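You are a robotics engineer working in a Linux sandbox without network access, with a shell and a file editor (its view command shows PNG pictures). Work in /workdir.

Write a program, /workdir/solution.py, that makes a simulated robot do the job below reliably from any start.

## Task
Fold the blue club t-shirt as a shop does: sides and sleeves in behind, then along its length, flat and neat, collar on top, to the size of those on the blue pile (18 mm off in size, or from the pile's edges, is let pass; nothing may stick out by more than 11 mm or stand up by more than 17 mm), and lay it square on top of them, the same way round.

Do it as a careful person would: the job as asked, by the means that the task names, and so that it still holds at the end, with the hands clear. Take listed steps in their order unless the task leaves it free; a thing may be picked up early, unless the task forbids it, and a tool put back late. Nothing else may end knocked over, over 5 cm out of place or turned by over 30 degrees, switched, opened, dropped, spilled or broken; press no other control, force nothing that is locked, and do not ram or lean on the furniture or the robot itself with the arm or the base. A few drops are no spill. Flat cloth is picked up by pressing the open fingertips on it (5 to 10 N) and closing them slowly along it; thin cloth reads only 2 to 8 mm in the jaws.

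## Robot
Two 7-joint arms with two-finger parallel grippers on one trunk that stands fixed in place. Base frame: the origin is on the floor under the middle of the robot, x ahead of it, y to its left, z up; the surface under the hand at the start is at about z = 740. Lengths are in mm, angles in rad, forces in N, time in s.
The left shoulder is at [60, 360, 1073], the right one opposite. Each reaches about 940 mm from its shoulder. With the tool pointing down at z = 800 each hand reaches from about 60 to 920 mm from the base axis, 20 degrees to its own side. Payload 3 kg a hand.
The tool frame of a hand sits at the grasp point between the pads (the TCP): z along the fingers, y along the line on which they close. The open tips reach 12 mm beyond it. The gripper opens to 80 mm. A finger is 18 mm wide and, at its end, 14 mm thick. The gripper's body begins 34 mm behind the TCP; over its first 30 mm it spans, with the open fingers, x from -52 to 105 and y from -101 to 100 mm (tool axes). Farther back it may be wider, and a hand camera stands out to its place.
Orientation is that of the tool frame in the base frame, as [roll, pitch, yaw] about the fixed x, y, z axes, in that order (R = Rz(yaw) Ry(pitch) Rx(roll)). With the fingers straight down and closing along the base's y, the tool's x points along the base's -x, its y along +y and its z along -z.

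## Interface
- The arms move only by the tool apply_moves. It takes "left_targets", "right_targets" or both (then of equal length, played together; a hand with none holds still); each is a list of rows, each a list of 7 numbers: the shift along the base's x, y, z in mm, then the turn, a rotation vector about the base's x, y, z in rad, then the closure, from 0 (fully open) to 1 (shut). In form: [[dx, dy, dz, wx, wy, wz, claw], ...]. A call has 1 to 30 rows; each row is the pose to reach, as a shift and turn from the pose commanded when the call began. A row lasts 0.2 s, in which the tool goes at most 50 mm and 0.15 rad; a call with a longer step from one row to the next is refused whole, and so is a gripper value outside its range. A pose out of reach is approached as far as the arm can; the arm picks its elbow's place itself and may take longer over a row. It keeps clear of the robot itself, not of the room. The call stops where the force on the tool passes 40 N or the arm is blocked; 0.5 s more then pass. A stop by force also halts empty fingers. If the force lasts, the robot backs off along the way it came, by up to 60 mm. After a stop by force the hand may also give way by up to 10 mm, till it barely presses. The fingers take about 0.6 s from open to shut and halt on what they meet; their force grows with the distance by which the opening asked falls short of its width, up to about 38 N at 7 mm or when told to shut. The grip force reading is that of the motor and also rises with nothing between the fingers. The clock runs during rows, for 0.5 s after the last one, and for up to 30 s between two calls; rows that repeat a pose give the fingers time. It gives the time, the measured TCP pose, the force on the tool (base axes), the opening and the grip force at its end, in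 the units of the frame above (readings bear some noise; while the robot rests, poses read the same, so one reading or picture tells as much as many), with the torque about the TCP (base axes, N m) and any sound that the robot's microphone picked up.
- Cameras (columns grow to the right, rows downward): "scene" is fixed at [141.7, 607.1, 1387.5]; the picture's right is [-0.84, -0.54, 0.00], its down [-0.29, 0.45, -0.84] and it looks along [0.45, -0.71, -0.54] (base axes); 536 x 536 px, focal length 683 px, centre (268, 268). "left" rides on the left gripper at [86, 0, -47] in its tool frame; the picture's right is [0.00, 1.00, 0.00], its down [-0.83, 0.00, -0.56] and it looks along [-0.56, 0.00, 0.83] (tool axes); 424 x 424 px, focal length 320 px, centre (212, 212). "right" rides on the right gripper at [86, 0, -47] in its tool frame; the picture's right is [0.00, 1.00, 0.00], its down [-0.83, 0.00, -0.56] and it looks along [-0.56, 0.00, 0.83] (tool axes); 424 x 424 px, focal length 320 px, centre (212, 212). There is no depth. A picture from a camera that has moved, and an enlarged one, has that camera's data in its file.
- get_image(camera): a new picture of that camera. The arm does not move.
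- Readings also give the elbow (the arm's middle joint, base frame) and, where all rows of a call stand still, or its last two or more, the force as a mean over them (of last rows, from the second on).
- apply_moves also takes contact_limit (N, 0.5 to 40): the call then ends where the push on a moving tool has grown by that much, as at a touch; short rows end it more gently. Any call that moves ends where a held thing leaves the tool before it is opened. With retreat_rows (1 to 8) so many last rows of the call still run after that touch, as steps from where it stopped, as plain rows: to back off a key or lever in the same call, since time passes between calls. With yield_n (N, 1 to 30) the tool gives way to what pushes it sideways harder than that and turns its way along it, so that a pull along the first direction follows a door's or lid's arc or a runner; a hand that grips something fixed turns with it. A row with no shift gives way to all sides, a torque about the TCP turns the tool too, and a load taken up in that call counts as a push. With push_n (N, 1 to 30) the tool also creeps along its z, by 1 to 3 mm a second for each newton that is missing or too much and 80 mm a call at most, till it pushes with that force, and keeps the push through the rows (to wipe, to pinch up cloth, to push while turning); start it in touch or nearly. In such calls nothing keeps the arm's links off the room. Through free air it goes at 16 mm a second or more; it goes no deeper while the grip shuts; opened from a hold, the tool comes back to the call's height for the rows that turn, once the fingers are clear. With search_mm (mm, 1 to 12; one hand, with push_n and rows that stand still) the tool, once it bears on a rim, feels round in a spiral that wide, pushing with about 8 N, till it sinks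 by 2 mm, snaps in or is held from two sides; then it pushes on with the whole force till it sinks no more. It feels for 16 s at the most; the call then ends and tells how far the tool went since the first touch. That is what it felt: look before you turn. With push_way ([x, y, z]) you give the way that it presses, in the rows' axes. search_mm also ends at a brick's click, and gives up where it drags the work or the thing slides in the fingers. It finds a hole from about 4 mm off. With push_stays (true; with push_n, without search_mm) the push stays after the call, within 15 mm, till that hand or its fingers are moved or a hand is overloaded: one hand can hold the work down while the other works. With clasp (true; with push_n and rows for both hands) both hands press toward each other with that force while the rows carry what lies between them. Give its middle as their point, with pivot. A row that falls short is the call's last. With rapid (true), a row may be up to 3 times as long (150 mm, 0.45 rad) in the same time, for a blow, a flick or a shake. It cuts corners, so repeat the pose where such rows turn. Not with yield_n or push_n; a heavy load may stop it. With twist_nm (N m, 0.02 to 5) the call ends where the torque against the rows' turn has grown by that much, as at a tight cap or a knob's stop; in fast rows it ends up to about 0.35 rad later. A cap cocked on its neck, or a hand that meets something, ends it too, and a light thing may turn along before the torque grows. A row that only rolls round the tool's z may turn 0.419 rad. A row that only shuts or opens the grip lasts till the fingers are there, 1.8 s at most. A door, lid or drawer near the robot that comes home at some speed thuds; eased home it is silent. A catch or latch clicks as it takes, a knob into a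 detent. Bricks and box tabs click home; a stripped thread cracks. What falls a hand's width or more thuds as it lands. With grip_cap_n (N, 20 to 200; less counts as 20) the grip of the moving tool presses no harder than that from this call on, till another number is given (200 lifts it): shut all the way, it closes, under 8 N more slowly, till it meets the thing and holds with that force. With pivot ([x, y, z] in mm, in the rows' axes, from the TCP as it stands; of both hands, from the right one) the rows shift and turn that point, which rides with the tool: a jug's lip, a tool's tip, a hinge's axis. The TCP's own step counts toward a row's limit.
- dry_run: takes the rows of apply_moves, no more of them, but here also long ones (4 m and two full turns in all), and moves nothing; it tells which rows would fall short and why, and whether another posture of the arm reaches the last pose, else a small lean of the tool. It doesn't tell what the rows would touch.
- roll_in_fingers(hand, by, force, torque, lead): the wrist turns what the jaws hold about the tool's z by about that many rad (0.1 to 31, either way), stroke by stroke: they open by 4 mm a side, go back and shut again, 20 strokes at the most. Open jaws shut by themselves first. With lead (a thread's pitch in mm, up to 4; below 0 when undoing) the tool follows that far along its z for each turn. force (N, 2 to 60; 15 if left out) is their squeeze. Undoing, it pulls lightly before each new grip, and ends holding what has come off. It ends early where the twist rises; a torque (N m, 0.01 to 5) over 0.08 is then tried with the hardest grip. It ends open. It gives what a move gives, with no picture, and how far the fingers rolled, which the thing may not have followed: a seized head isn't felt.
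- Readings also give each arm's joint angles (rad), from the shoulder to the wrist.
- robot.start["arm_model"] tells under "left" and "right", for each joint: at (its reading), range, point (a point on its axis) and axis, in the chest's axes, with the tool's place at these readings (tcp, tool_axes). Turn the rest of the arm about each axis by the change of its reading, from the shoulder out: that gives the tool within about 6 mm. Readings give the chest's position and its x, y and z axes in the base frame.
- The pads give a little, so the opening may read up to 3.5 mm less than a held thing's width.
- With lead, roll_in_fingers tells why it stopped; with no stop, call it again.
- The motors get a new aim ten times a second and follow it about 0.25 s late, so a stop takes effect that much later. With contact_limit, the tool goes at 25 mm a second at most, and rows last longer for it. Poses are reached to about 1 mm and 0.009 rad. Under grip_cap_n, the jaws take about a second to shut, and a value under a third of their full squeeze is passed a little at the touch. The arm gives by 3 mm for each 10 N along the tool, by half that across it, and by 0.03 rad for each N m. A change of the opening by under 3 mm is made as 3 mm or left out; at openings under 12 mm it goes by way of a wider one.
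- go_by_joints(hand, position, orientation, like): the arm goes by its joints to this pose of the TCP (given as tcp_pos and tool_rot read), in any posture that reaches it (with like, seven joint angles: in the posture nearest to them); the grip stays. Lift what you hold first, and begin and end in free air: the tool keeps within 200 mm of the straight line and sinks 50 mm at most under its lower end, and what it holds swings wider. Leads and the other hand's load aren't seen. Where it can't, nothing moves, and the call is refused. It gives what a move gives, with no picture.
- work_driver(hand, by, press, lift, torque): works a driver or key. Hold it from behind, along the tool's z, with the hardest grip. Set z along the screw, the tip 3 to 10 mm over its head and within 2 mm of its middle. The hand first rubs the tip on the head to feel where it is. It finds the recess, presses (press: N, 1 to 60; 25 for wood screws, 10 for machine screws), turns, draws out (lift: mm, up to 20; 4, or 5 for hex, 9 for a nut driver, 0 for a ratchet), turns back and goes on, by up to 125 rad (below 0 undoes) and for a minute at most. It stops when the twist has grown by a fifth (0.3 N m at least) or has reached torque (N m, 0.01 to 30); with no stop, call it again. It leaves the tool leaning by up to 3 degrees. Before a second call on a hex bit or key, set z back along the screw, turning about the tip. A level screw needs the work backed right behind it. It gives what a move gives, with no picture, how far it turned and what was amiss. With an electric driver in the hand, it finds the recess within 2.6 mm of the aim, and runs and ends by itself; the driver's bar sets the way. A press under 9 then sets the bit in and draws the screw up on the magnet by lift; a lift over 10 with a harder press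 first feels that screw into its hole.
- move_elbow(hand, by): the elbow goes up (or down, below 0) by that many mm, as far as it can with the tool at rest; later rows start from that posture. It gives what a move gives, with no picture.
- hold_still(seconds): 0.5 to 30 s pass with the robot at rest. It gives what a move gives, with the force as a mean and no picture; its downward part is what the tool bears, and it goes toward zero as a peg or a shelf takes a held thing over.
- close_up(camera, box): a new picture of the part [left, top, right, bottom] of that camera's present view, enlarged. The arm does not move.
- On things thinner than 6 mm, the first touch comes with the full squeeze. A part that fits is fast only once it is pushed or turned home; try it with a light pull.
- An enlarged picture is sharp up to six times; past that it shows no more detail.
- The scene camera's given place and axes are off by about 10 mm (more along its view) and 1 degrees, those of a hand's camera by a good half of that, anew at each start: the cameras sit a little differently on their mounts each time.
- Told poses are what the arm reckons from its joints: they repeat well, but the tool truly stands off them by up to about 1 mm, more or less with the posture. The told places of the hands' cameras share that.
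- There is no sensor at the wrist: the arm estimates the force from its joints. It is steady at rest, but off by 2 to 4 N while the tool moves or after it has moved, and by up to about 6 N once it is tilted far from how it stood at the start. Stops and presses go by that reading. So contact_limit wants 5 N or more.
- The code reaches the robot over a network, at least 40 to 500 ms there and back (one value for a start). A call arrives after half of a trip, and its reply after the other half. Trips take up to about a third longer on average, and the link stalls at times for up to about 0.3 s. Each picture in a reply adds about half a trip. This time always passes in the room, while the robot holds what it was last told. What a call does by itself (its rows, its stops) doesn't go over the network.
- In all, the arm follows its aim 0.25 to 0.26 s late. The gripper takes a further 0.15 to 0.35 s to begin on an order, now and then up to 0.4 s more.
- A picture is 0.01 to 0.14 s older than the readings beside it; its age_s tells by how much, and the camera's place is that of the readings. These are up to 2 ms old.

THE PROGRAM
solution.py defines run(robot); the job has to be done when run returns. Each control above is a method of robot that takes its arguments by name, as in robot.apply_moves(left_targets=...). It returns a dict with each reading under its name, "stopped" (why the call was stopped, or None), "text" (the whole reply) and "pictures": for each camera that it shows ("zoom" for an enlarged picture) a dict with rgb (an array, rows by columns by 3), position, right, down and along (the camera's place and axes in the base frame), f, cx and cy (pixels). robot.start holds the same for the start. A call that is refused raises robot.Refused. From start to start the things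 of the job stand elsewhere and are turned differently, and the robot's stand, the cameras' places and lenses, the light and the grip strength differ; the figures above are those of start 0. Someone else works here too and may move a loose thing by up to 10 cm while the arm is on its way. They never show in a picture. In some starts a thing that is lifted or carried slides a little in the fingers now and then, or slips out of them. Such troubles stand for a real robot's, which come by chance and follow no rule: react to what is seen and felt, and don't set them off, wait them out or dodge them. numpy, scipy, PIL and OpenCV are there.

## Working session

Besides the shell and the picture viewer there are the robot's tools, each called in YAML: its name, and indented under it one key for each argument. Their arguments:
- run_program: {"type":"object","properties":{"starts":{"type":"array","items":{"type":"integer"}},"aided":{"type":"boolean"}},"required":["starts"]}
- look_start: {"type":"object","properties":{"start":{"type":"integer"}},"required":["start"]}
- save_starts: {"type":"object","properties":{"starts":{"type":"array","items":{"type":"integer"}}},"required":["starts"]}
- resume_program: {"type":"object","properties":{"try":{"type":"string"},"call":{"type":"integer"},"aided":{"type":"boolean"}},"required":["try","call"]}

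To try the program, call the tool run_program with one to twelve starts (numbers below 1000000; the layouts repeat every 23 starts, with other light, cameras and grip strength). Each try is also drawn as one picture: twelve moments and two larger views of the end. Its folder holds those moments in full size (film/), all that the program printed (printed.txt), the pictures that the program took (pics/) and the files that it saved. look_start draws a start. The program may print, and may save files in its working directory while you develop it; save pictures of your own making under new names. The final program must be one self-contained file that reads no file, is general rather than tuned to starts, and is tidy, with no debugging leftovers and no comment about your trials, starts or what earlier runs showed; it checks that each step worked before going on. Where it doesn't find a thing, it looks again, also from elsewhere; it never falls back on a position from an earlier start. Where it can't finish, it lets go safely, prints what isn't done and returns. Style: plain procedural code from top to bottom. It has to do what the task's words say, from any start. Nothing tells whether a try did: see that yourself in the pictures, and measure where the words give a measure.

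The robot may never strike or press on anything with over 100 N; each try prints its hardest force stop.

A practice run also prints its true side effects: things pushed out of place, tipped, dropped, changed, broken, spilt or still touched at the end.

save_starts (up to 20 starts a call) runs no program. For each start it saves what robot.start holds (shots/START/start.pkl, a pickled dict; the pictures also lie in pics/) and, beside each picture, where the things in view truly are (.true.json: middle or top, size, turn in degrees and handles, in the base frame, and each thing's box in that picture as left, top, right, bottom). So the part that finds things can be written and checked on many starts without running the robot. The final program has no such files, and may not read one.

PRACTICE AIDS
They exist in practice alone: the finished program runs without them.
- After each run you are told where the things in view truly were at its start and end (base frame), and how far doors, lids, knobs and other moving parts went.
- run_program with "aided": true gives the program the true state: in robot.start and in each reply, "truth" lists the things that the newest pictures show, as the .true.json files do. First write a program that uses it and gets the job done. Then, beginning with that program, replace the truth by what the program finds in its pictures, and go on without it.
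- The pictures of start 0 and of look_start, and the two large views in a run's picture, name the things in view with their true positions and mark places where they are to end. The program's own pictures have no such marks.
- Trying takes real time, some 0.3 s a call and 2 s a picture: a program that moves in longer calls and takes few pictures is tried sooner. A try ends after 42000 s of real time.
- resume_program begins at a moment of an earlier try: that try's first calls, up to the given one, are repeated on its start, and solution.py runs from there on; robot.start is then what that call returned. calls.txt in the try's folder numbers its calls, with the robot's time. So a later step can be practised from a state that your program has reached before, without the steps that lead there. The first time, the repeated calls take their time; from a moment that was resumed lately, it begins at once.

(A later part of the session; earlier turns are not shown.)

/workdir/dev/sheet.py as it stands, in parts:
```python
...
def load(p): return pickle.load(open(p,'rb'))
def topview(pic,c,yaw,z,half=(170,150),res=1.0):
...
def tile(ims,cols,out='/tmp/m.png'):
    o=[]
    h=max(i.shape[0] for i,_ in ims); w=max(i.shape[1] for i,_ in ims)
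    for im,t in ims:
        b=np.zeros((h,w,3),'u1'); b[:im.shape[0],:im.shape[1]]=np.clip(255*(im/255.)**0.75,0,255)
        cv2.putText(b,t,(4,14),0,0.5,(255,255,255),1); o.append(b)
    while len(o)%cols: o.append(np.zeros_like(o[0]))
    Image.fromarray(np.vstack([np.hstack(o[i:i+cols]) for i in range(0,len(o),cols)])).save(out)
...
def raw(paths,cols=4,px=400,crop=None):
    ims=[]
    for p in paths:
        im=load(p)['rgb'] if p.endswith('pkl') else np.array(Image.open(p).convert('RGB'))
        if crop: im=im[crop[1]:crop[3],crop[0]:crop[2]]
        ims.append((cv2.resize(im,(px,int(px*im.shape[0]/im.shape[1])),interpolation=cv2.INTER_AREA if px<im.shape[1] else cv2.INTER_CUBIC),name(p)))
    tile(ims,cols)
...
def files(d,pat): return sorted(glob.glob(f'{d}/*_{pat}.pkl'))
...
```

View /tmp/m1.png

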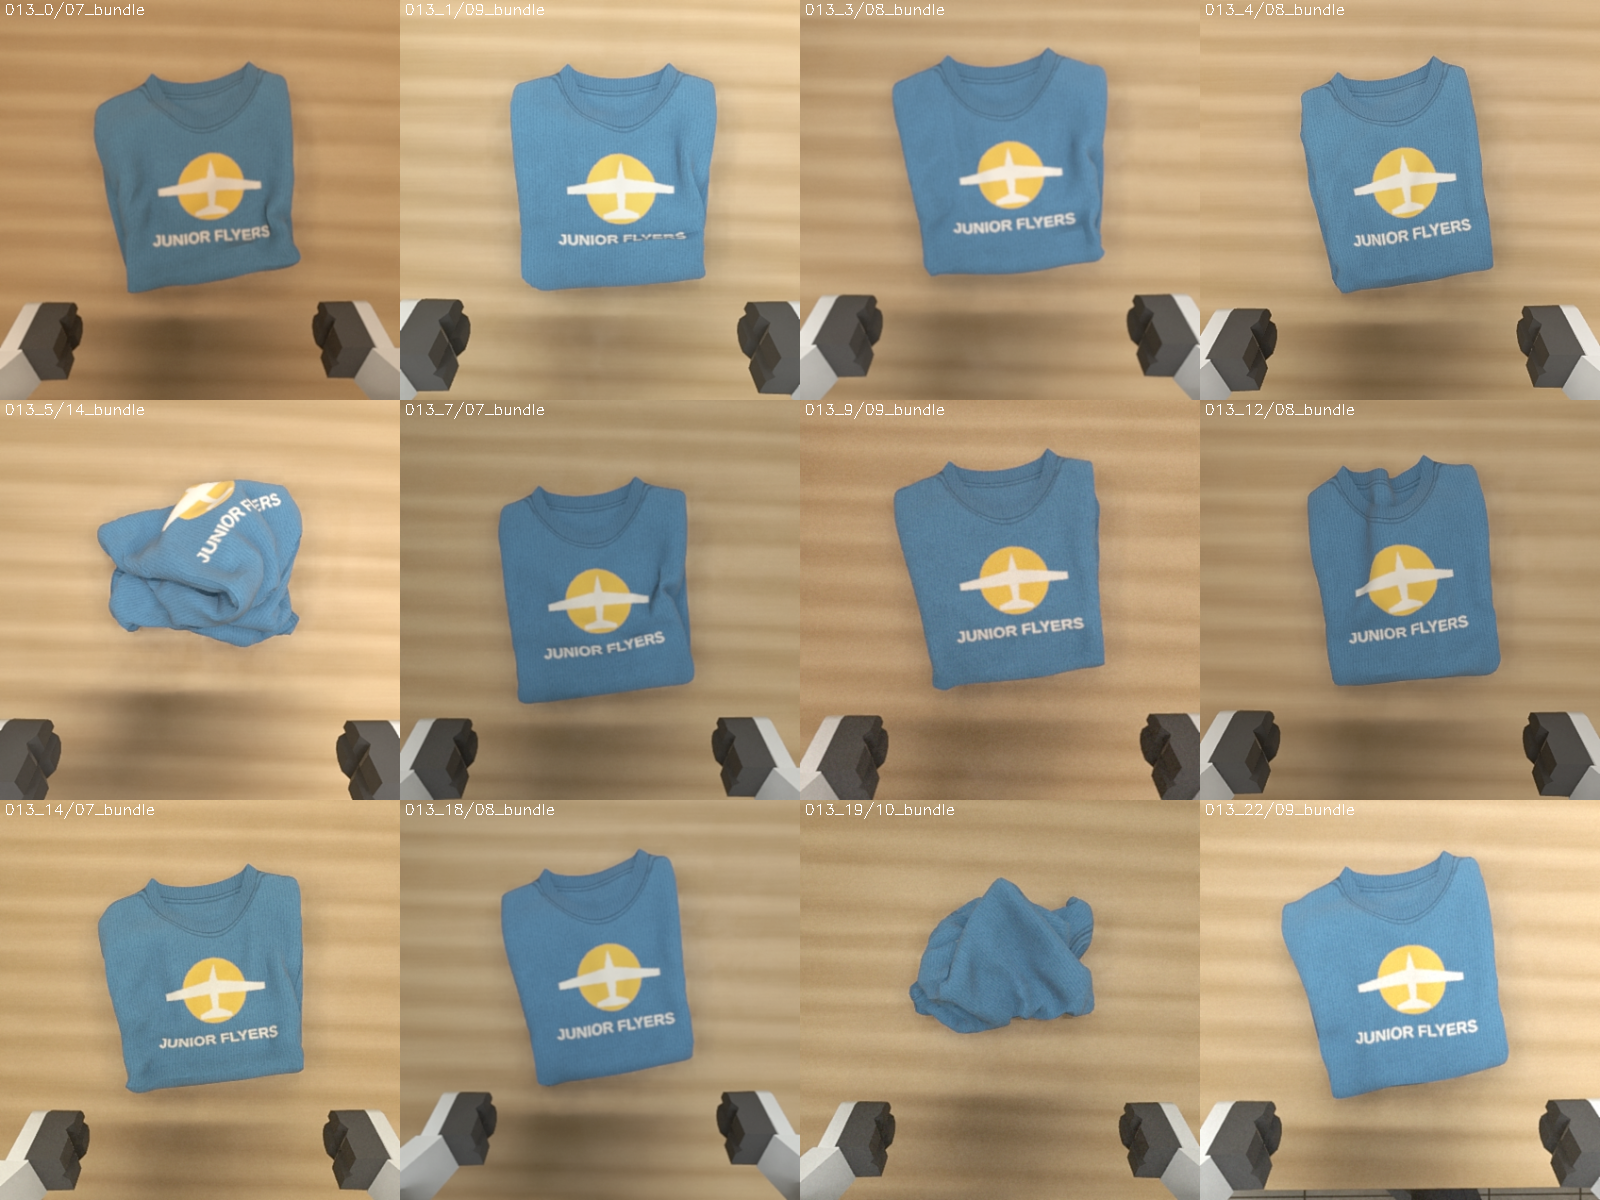

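View /tmp/m.png

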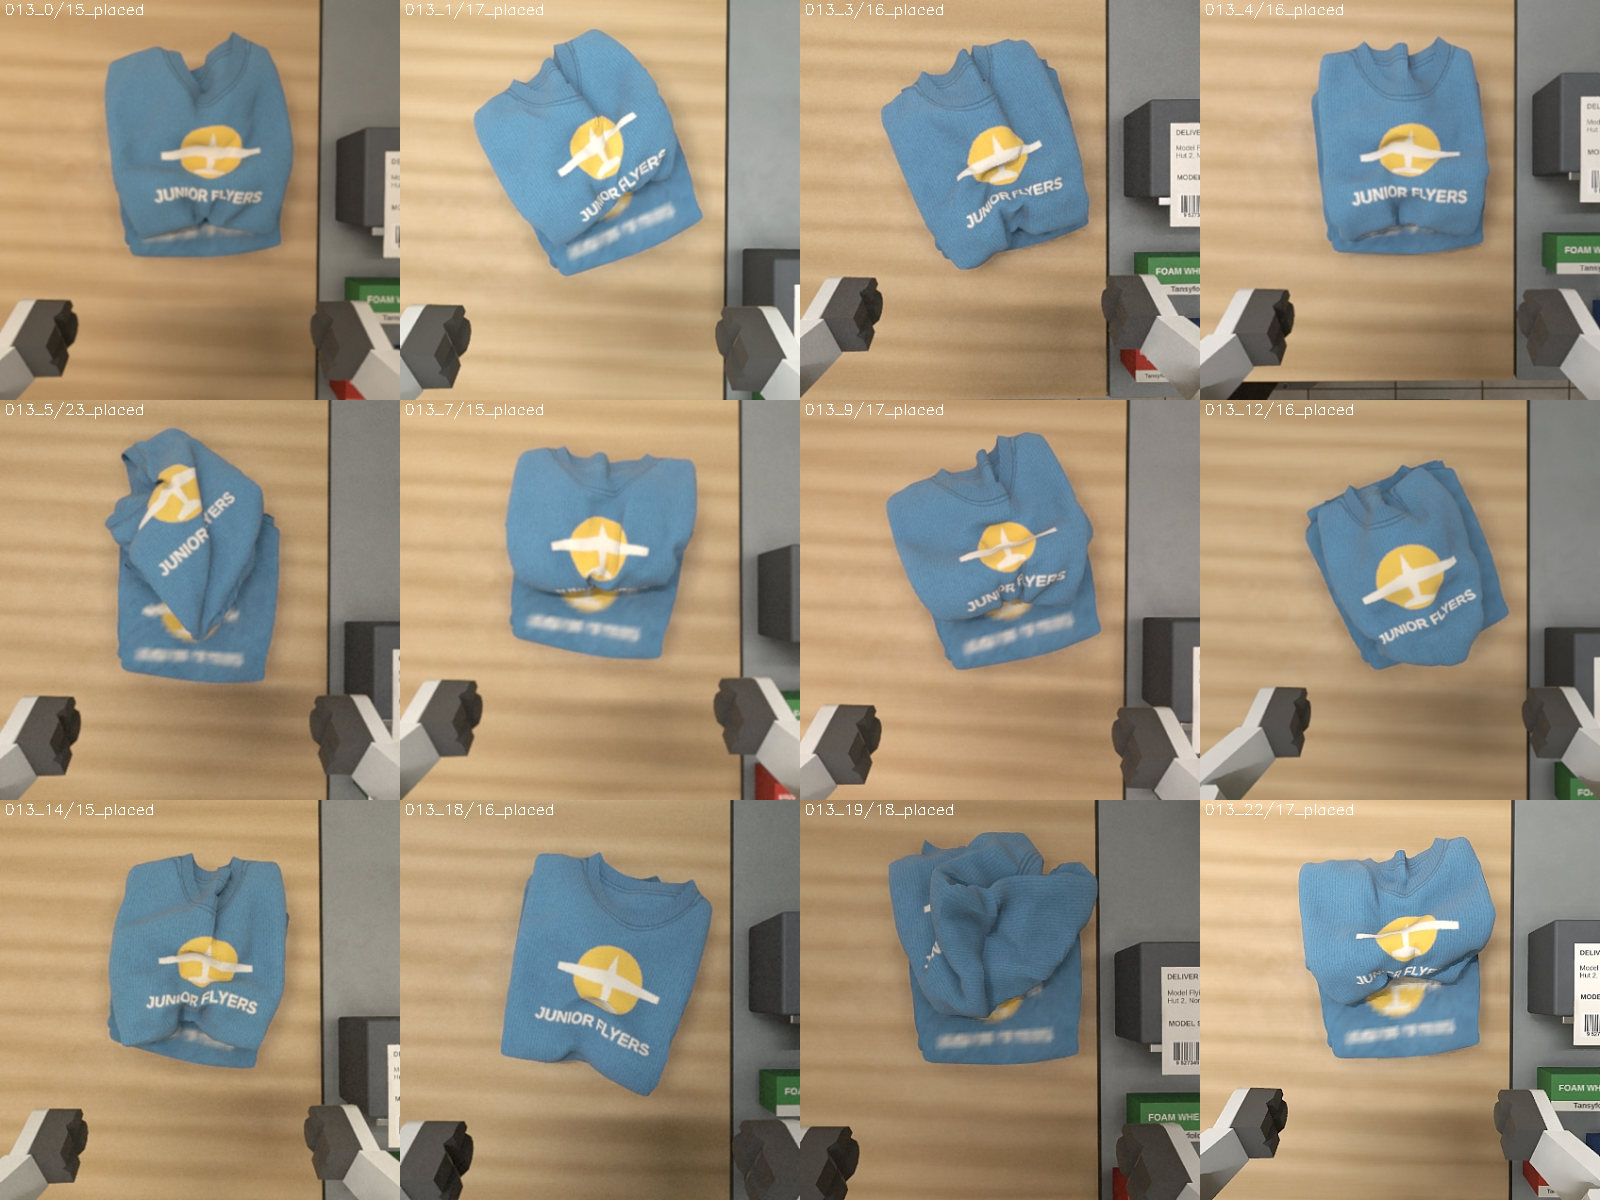

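```bash
cd /workdir/dev && for s in 18 4 3 12; do echo "== $s"; sed -n '/CHECKPOINT strip/,$p' ../runs/013_start$s/log.txt | cut -c1-250; done
python3 - <<'E'
import sys; sys.path.insert(0,'/workdir/dev')
from sheet import *
p=[]
for s in (18,4,3):
    d=f'/workdir/runs/013_start{s}'
    p+=files(d,'side')+files(d,'tow')
raw(p,5,380)
E
```

```text
== 18
CHECKPOINT strip 91.5
   !! stopped in row 2 (left hand): the force on the tool changed by as much as was asked; the commanded pose now lies on the row's line, as far along as the tool got [] [[518.0, 183.0, 757.0, -82.0, 2.0, -17.0], [530.0, 100.0, 757.0, 98.0, -2.0, 17.
[pinched] t=106.5 real=1463 L[519, 183, 758, -82] w8.2/13.4 Fz7.8 R[532, 101, 759, 98] w8.5/10.8 Fz8.8 top 765.0 c [541, 143, 747] neck [745, 154, 742] [[306, 126, 742], [308, 90, 742], [632, 228, 746], [669, 139, 753]]
[fixed] t=107.5 real=1506 L[519, 183, 758, -82] w8.2/13.9 Fz8.2 R[532, 101, 759, 98] w8.5/11.0 Fz8.8 top 765.0 c [541, 143, 747] neck [745, 154, 742] [[306, 126, 742], [308, 90, 742], [632, 228, 746], [669, 139, 753]]
[fixed] t=108.3 real=1541 L[519, 183, 758, -82] w8.2/13.6 Fz8.3 R[532, 101, 759, 98] w8.5/10.5 Fz8.8 top 765.0 c [541, 143, 747] neck [745, 154, 742] [[306, 126, 742], [308, 90, 742], [632, 228, 746], [669, 139, 753]]
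[hang] t=112.0 real=1710  top 1019.0 c [716, 145, 900] neck [758, 144, 783] [[700, 173, 783], [734, 106, 773], [725, 202, 859], [718, 124, 836]]
[laid] t=116.4 real=1980 L[435, 146, 772, -82] w7.9/13.0 Fz0.9 R[448, 60, 771, 98] w8.2/9.7 Fz2.2 top 775.0 c [531, 118, 753] neck [659, 124, 742] [[624, 162, 748], [657, 89, 752], [568, 184, 763], [584, 93, 745]]
[released] t=121.1 real=2155 L[436, 146, 884, -82] w29.8/0.1 Fz-1.2 R[450, 60, 882, 98] w30.3/0.1 Fz1.8 top 775.0 c [531, 118, 753] neck [660, 124, 742] [[624, 162, 747], [657, 89, 752], [569, 185, 763], [584, 93, 745]]
[pressing] t=124.0 real=2236 L[440, 182, 766, -82] w19.9/0.0 Fz2.7 R[463, 26, 763, 98] w20.2/0.6 Fz4.2 top 771.0 c [530, 118, 752] neck [659, 124, 743] [[624, 163, 748], [656, 89, 752], [568, 185, 763], [584, 93, 745]]
[pressed] t=125.5 real=2267 L[439, 182, 865, -82] w19.9/0.0 Fz-0.7 R[462, 26, 865, 98] w20.2/0.1 Fz1.5 top 772.0 c [531, 118, 752] neck [659, 124, 742] [[624, 162, 747], [656, 89, 752], [569, 185, 762], [584, 93, 745]]
[bundle] t=131.3 real=2280  top 772.0 c [531, 118, 752] neck [659, 124, 742] [[624, 162, 747], [656, 89, 752], [569, 185, 762], [584, 93, 745]]
   bundle [542.5 120. ] 10.1 197.6 252.0 L [ 94.  94.  93.  96.  98. 101. 104. 103.  99.] R [ 89.  94.  95.  95.  97. 100. 102. 104. 105.]
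CHECKPOINT bundle 138.1
[pinched] t=150.9 real=2747 R[449, 104, 759, 100] w8.7/18.4 Fz10.0 top 777.0 c [520, 116, 752] neck [645, 119, 742] [[615, 162, 747], [645, 84, 751], [557, 184, 761], [573, 90, 745]]
[carried] t=162.2 real=3182  top 1069.0 c [704, -582, 963] neck [706, -608, 847] [[688, -578, 858], [693, -596, 847], [741, -541, 918], [675, -595, 901]]
[lowering] t=165.1 real=3333 R[539, -542, 928, 78] w8.2/16.7 Fz1.5 top 943.0 c [575, -554, 851] neck [662, -599, 783] [[632, -559, 784], [640, -590, 790], [626, -509, 819], [585, -576, 787]]
[laid] t=167.2 real=3436 R[486, -532, 809, 78] w8.2/16.0 Fz4.6 top 830.0 c [547, -548, 798] neck [659, -595, 783] [[632, -560, 784], [640, -591, 790], [610, -502, 809], [586, -577, 788]]
[released] t=170.4 real=3591 R[485, -532, 922, 78] w49.6/0.0 Fz0.1 top 824.0 c [546, -548, 797] neck [659, -595, 783] [[632, -560, 784], [640, -591, 790], [611, -502, 809], [586, -577, 788]]
[placed] t=174.7 real=3603  top 824.0 c [546, -548, 797] neck [659, -595, 783] [[632, -560, 784], [640, -591, 790], [611, -502, 809], [586, -577, 788]]
   placed [ 555.8 -551.5] -14.4 201.1 249.5 L [ 88.  93.  95.  97. 100. 102. 103. 106. 102.] R [ 87.  93.  94.  98. 100. 103. 104. 104. 103.]
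pile now [([564.0, -547.0, 771.0], -12.0), ([573.0, -550.0, 750.0], -14.0)]
== 4
CHECKPOINT strip 102.4
[pinched] t=119.2 real=1824 L[536, 196, 758, -83] w8.2/5.2 Fz8.8 R[546, 114, 758, 97] w8.7/8.2 Fz9.7 top 771.0 c [557, 156, 747] neck [761, 176, 742] [[316, 161, 742], [324, 104, 741], [656, 228, 744], [681, 97, 741]]
[fixed] t=120.1 real=1893 L[536, 196, 758, -83] w8.2/4.7 Fz8.8 R[546, 114, 758, 97] w8.7/8.1 Fz9.7 top 771.0 c [557, 156, 747] neck [761, 176, 742] [[316, 161, 742], [324, 104, 741], [656, 228, 744], [681, 97, 741]]
[fixed] t=121.0 real=1953 L[536, 196, 758, -83] w8.2/4.8 Fz8.8 R[546, 114, 758, 97] w8.7/8.0 Fz9.7 top 771.0 c [557, 156, 747] neck [761, 176, 742] [[316, 161, 742], [324, 104, 741], [656, 228, 744], [681, 97, 741]]
[hang] t=126.0 real=2214  top 1022.0 c [711, 160, 902] neck [733, 158, 781] [[702, 213, 780], [709, 135, 779], [721, 217, 869], [685, 152, 836]]
[laid] t=131.3 real=2410 L[435, 166, 771, -83] w7.1/2.3 Fz1.0 R[445, 80, 772, 97] w7.8/7.4 Fz-2.4 top 782.0 c [528, 136, 753] neck [655, 147, 742] [[627, 206, 745], [634, 122, 750], [560, 199, 755], [578, 139, 745]]
[released] t=134.3 real=2515 L[435, 166, 883, -83] w30.1/0.1 Fz0.0 R[445, 80, 883, 97] w29.9/0.2 Fz-3.7 top 783.0 c [528, 136, 754] neck [655, 147, 742] [[627, 206, 745], [634, 122, 749], [560, 199, 755], [578, 139, 745]]
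[pressing] t=138.4 real=2673 L[440, 205, 767, -83] w20.1/0.1 Fz3.8 R[461, 43, 761, 97] w19.9/0.0 Fz7.8 top 773.0 c [527, 136, 752] neck [655, 146, 742] [[627, 206, 745], [634, 122, 750], [560, 199, 755], [578, 139, 745]]
[pressed] t=140.6 real=2743 L[441, 206, 864, -83] w20.1/0.0 Fz0.2 R[462, 42, 861, 97] w19.9/0.1 Fz-2.7 top 773.0 c [527, 136, 753] neck [655, 147, 742] [[627, 206, 745], [634, 122, 749], [560, 199, 755], [578, 139, 745]]
[bundle] t=146.2 real=2759  top 773.0 c [527, 136, 753] neck [655, 147, 742] [[627, 206, 745], [634, 122, 749], [560, 199, 755], [578, 139, 745]]
   bundle [540.4 138.8] 9.8 196.6 251.8 L [ 87.  93.  94.  97. 100. 100. 100. 101.  95.] R [ 92.  94.  96.  95.  97.  99. 101. 100.  99.]
CHECKPOINT bundle 154.0
[pinched] t=166.3 real=3095 R[483, 130, 762, 100] w10.5/22.6 Fz12.1 top 785.0 c [517, 135, 754] neck [627, 148, 755] [[611, 201, 746], [615, 126, 748], [540, 193, 759], [560, 140, 747]]
[carried] t=176.4 real=3655  top 1023.0 c [663, -408, 945] neck [711, -412, 852] [[658, -393, 837], [671, -415, 853], [681, -362, 926], [651, -408, 904]]
[lowering] t=179.7 real=3839 R[535, -415, 898, 93] w10.0/21.3 Fz-2.4 top 917.0 c [558, -414, 848] neck [654, -418, 796] [[635, -393, 784], [626, -413, 788], [572, -362, 828], [575, -409, 807]]
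[laid] t=181.7 real=3945 R[493, -419, 811, 94] w10.0/21.9 Fz3.6 top 833.0 c [530, -417, 798] neck [638, -425, 820] [[635, -390, 789], [621, -413, 800], [554, -362, 799], [571, -411, 796]]
[released] t=186.4 real=4077 R[493, -419, 922, 94] w77.5/0.1 Fz-2.8 top 831.0 c [533, -416, 798] neck [650, -423, 805] [[639, -384, 787], [623, -414, 796], [561, -359, 798], [575, -409, 795]]
[placed] t=191.3 real=4086  top 831.0 c [533, -416, 798] neck [650, -423, 805] [[639, -384, 787], [623, -414, 796], [561, -359, 798], [575, -409, 795]]
   placed [ 533.7 -415.6] 4.2 191.2 245.7 L [74. 93. 94. 94. 95. 96. 97. 97. 86.] R [86. 88. 93. 98. 97. 98. 96. 96. 92.]
pile now [([525.0, -415.0, 771.0], 5.0), ([537.0, -408.0, 750.0], 2.0)]
== 3
CHECKPOINT strip 93.5
[pinched] t=109.1 real=1425 L[513, 211, 756, -84] w7.8/6.1 Fz9.0 R[528, 72, 757, 96] w8.8/11.4 Fz9.2 top 763.0 c [537, 142, 746] neck [742, 165, 742] [[293, 168, 742], [308, 86, 741], [644, 219, 745], [642, 100, 741]]
[fixed] t=110.0 real=1465 L[513, 211, 756, -84] w7.8/7.2 Fz9.1 R[528, 72, 757, 96] w8.8/11.4 Fz9.2 top 763.0 c [537, 142, 746] neck [742, 165, 742] [[293, 168, 742], [308, 86, 741], [644, 219, 745], [642, 100, 741]]
[fixed] t=110.9 real=1506 L[513, 211, 756, -84] w7.8/6.6 Fz9.1 R[528, 72, 757, 96] w8.8/11.7 Fz9.2 top 763.0 c [537, 142, 746] neck [742, 165, 742] [[293, 168, 742], [308, 86, 741], [644, 219, 745], [642, 100, 741]]
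[hang] t=116.0 real=1725  top 1021.0 c [715, 138, 902] neck [758, 143, 788] [[714, 216, 776], [727, 76, 783], [737, 170, 838], [718, 121, 850]]
[laid] t=120.8 real=2022 L[431, 185, 771, -84] w7.3/5.8 Fz0.4 R[446, 42, 771, 96] w8.6/10.5 Fz-0.1 top 775.0 c [529, 118, 752] neck [653, 127, 743] [[637, 208, 752], [636, 66, 755], [594, 153, 747], [576, 105, 745]]
[released] t=124.0 real=2151 L[431, 185, 884, -84] w30.4/0.0 Fz-2.0 R[446, 43, 884, 96] w29.6/0.2 Fz-2.1 top 778.0 c [528, 118, 752] neck [653, 127, 742] [[637, 208, 751], [636, 65, 755], [594, 153, 747], [576, 105, 745]]
[bundle] t=129.5 real=2166  top 778.0 c [528, 118, 752] neck [653, 127, 742] [[637, 208, 751], [636, 65, 755], [594, 153, 747], [576, 105, 745]]
   bundle [536.2 122.2] 4.9 222.3 249.5 L [ 97. 101. 102. 106. 110. 113. 115. 119. 119.] R [ 98. 100. 103. 106. 109. 111. 117. 120. 120.]
CHECKPOINT bundle 137.1
[pinched] t=148.1 real=2458 R[459, 116, 759, 95] w7.3/20.9 Fz10.9 top 779.0 c [513, 118, 752] neck [633, 128, 742] [[617, 208, 751], [616, 69, 754], [572, 153, 748], [557, 104, 745]]
[carried] t=159.2 real=2961  top 1042.0 c [686, -529, 949] neck [748, -515, 852] [[681, -504, 844], [674, -526, 838], [698, -505, 902], [708, -534, 917]]
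[lowering] t=162.6 real=3086 R[545, -570, 914, 104] w7.1/19.4 Fz-2.2 top 924.0 c [575, -556, 845] neck [681, -534, 794] [[634, -498, 789], [663, -543, 785], [610, -524, 808], [614, -557, 825]]
[laid] t=165.0 real=3190 R[497, -582, 809, 104] w7.1/19.5 Fz2.2 top 833.0 c [549, -563, 797] neck [660, -533, 821] [[631, -497, 788], [661, -542, 791], [594, -521, 815], [590, -563, 810]]
[released] t=168.8 real=3377 R[497, -582, 922, 104] w60.3/0.2 Fz-1.0 top 827.0 c [552, -562, 798] neck [665, -527, 809] [[632, -492, 788], [662, -543, 786], [599, -517, 811], [595, -561, 809]]
[placed] t=173.4 real=3392  top 827.0 c [552, -562, 798] neck [665, -527, 809] [[632, -492, 788], [662, -543, 786], [599, -517, 811], [595, -561, 809]]
   placed [ 558.8 -561.9] 18.7 205.5 245.8 L [ 82.  94.  97. 100. 103. 104. 105. 106. 102.] R [ 84.  94.  96. 100. 102. 104. 105. 106.  92.]
pile now [([555.0, -565.0, 771.0], 15.0), ([565.0, -552.0, 750.0], 12.0)]
== 12
CHECKPOINT strip 100.2
[pinched] t=113.0 real=1517 L[516, 230, 757, -84] w6.7/34.6 Fz10.4 R[529, 112, 757, 96] w6.7/35.1 Fz8.9 top 763.0 c [539, 171, 746] neck [745, 197, 742] [[295, 174, 742], [310, 121, 741], [651, 246, 745], [656, 118, 741]]
   !! None ['right hand out of reach, approached as far as the arm can: row 16 (row 16: the arm is stretched; short by 16.0 mm and 0.0 rad)'] [[698.0, 231.0, 1025.0, -84.0, 0.0, -0.0], [712.0, 110.0, 1025.0, 96.0, -0.0, 0.0]]
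[hang] t=118.6 real=1798  top 1024.0 c [701, 170, 904] neck [727, 174, 785] [[698, 233, 777], [692, 125, 786], [720, 199, 841], [682, 156, 846]]
[laid] t=125.3 real=2130 L[429, 201, 772, -84] w6.7/34.9 Fz2.0 R[444, 79, 772, 96] w6.7/34.7 Fz3.8 top 783.0 c [526, 148, 755] neck [651, 169, 749] [[637, 211, 745], [618, 119, 750], [596, 171, 761], [562, 137, 747]]
[released] t=129.1 real=2232 L[430, 200, 884, -84] w29.7/0.0 Fz0.4 R[444, 79, 884, 97] w29.7/0.0 Fz0.5 top 783.0 c [526, 148, 755] neck [652, 168, 749] [[638, 211, 745], [618, 119, 750], [596, 172, 761], [563, 137, 747]]
[pressing] t=132.8 real=2311 L[437, 228, 764, -84] w18.8/0.2 Fz1.8 R[456, 55, 764, 97] w18.8/0.1 Fz3.0 top 783.0 c [525, 148, 754] neck [652, 169, 749] [[637, 211, 745], [618, 119, 750], [596, 172, 761], [562, 137, 747]]
[pressed] t=134.3 real=2345 L[437, 228, 865, -84] w18.8/0.0 Fz-1.1 R[456, 54, 864, 97] w18.5/0.1 Fz0.0 top 783.0 c [525, 148, 755] neck [652, 168, 749] [[638, 211, 745], [618, 119, 750], [596, 172, 761], [562, 137, 747]]
[bundle] t=140.4 real=2362  top 783.0 c [525, 148, 755] neck [652, 168, 749] [[638, 211, 745], [618, 119, 750], [596, 172, 761], [562, 137, 747]]
   bundle [536.6 150.3] 6.6 197.1 254.6 L [ 91.  97.  97.  97.  98. 101. 103. 101.  99.] R [ 94.  97.  97.  96.  97.  99. 102. 101.  97.]
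CHECKPOINT bundle 148.2
[pinched] t=160.1 real=2767 R[485, 145, 762, 186] w10.4/31.5 Fz9.5 top 785.0 c [522, 149, 754] neck [641, 175, 745] [[634, 214, 746], [611, 121, 752], [593, 173, 769], [560, 141, 749]]
[carried] t=170.6 real=3362  top 1049.0 c [841, -386, 981] neck [921, -348, 942] [[902, -337, 904], [880, -440, 893], [902, -347, 988], [874, -387, 987]]
[lowering] t=174.0 real=3546 R[688, -455, 914, 203] w9.8/30.1 Fz0.5 top 931.0 c [711, -443, 864] neck [793, -402, 827] [[778, -395, 790], [756, -503, 787], [772, -405, 872], [744, -444, 870]]
[laid] t=176.3 real=3717 R[644, -474, 812, 203] w9.8/29.9 Fz8.3 top 847.0 c [679, -457, 803] neck [767, -421, 797] [[769, -395, 790], [755, -512, 783], [737, -428, 831], [711, -464, 812]]
[released] t=180.6 real=3953 R[642, -474, 921, 204] w66.1/0.1 Fz0.7 top 848.0 c [679, -456, 806] neck [767, -418, 794] [[769, -395, 789], [755, -512, 783], [739, -425, 828], [713, -464, 816]]
[placed] t=184.3 real=3963  top 848.0 c [679, -456, 806] neck [767, -418, 794] [[769, -395, 789], [755, -512, 783], [739, -425, 828], [713, -464, 816]]
   placed [ 681.9 -456.9] 23.3 190.5 241.5 L [16. 83. 91. 94. 95. 97. 96. 98. 97.] R [28. 89. 89. 94. 96. 97. 97. 96. 95.]
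pile now [([697.0, -452.0, 771.0], 24.0), ([704.0, -443.0, 750.0], 21.0)]
```

View /tmp/m.png

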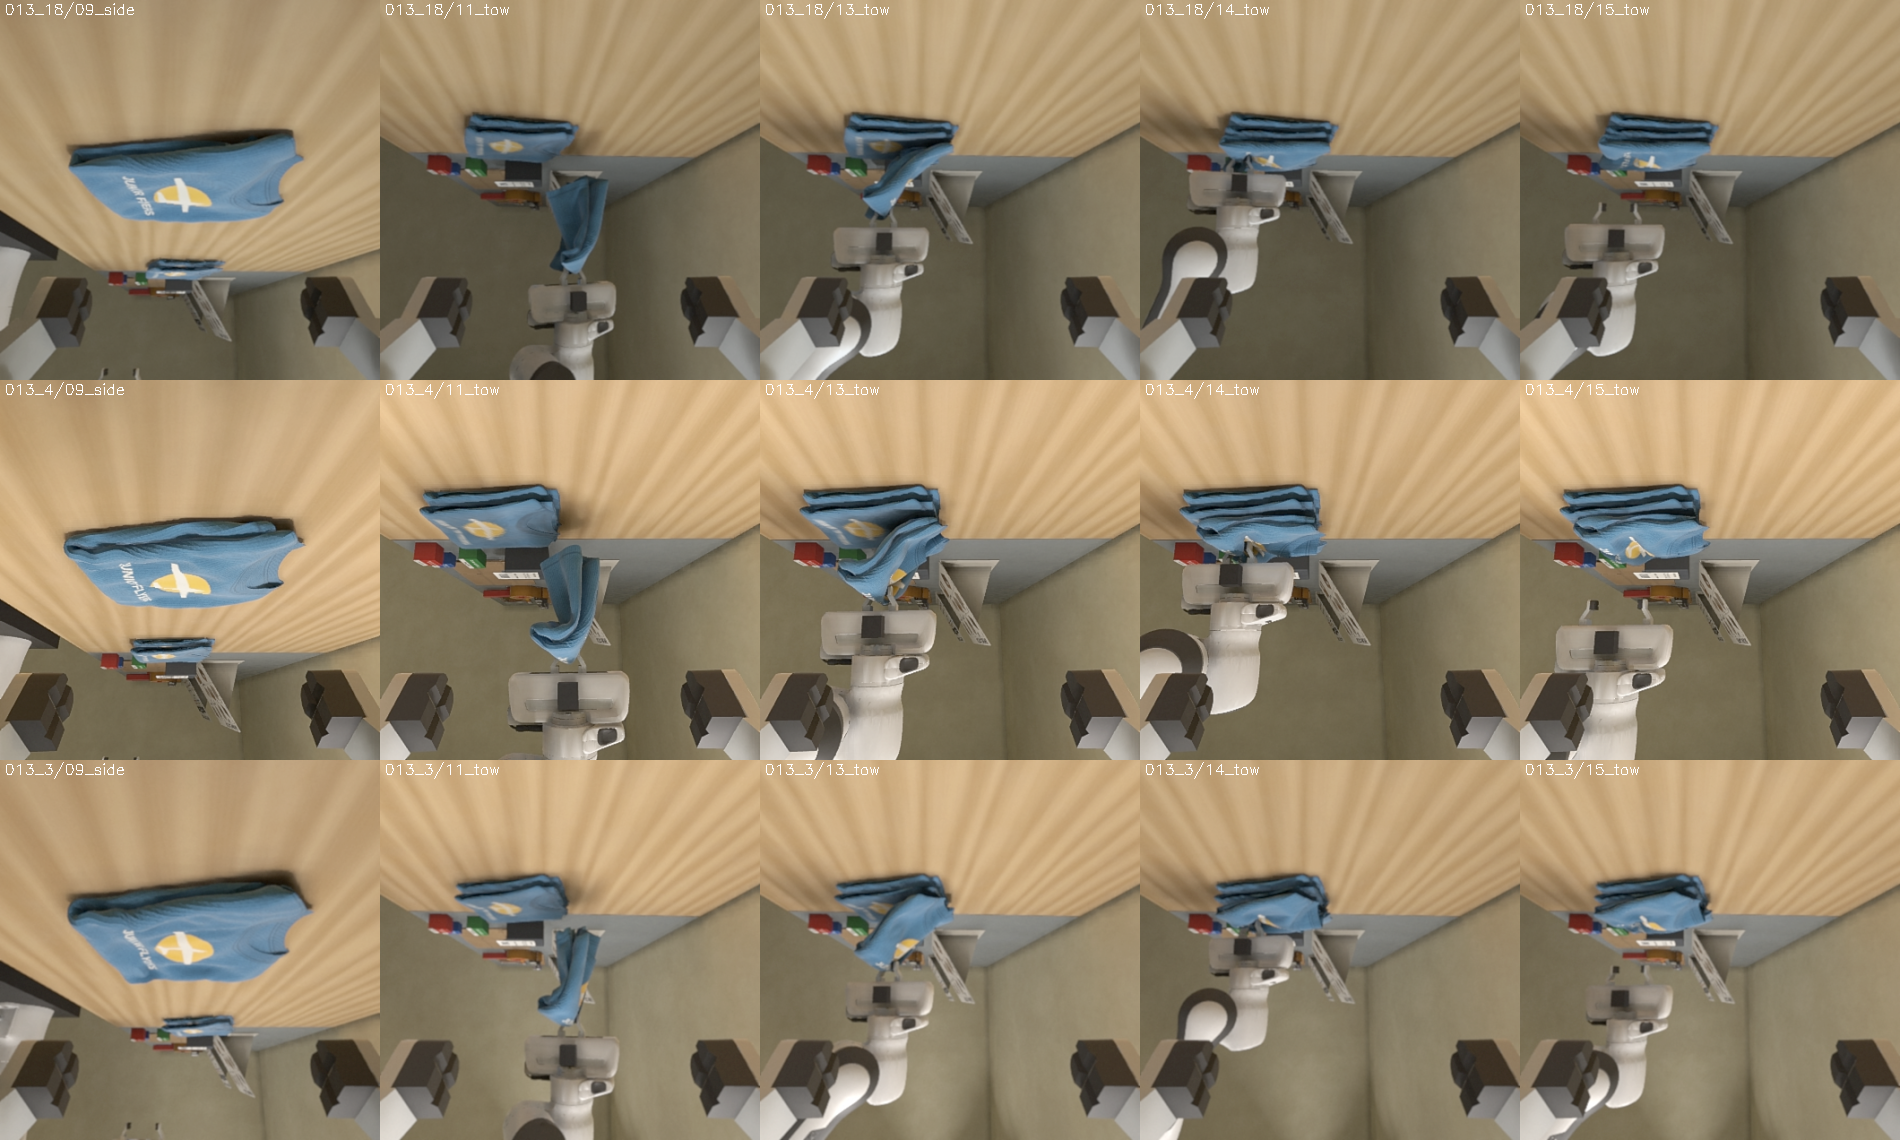

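```bash
cd /workdir/dev && sed -n '18,70p' ../runs/013_start18/calls.txt | cut -c1-110; nproc
python3 - <<'E'
import sys; sys.path.insert(0,'/workdir/dev')
from sheet import *
ims=[]
P={18:((564,-547),-12),4:((525,-415),5),3:((555,-565),15),12:((697,-452),24)}
for s,(c,y) in P.items():
    d=f'/workdir/runs/013_start{s}'
    im=topview(load(files(d,'pile')[-1]),c,y,775,(160,140),0.7).copy()
    cv2.rectangle(im,(int((140-107.5)/.7),int((160-122)/.7)),(int((140+107.5)/.7),int((160+122)/.7)),(255,0,0),1)
    ims.append((im,f'pile{s}'))
for s,(c,y) in P.items():
    d=f'/workdir/runs/013_start{s}'
    im=topview(load(files(d,'placed')[-1]),c,y,797,(160,140),0.7).copy()
    cv2.rectangle(im,(int((140-107.5)/.7),int((160-122)/.7)),(int((140+107.5)/.7),int((160+122)/.7)),(255,0,0),1)
    ims.append((im,f'placed{s}'))
tile(ims,4)
E
```

```text
18 40.0 s get_image
19 41.6 s apply_moves
20 41.7 s get_image
21 47.7 s apply_moves
22 49.1 s apply_moves
23 50.4 s apply_moves
24 53.0 s apply_moves
25 55.2 s apply_moves
26 58.7 s apply_moves
27 60.1 s apply_moves
28 61.7 s apply_moves
29 65.8 s apply_moves
30 65.9 s get_image
31 69.7 s apply_moves
32 70.8 s apply_moves
33 72.1 s apply_moves
34 78.3 s apply_moves
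35 79.1 s apply_moves
36 79.9 s apply_moves
37 82.5 s apply_moves
38 85.4 s apply_moves
39 86.6 s apply_moves
40 88.1 s apply_moves
41 91.5 s apply_moves
42 91.6 s get_image
43 96.9 s apply_moves
44 98.6 s apply_moves
45 100.3 s apply_moves
46 106.5 s apply_moves
47 107.5 s apply_moves
48 108.3 s apply_moves
49 112.0 s apply_moves
50 112.1 s get_image
51 116.4 s apply_moves
52 118.2 s apply_moves
53 121.1 s apply_moves
54 122.6 s apply_moves
55 124.0 s apply_moves
56 125.5 s apply_moves
57 126.5 s apply_moves
58 131.3 s apply_moves
59 131.4 s get_image
60 135.9 s apply_moves
61 136.0 s get_image
62 138.1 s apply_moves
63 142.4 s apply_moves
64 143.4 s apply_moves
65 144.7 s apply_moves
66 150.9 s apply_moves
67 151.0 s get_image
68 154.6 s apply_moves
69 158.8 s apply_moves
70 162.2 s apply_moves
2
```

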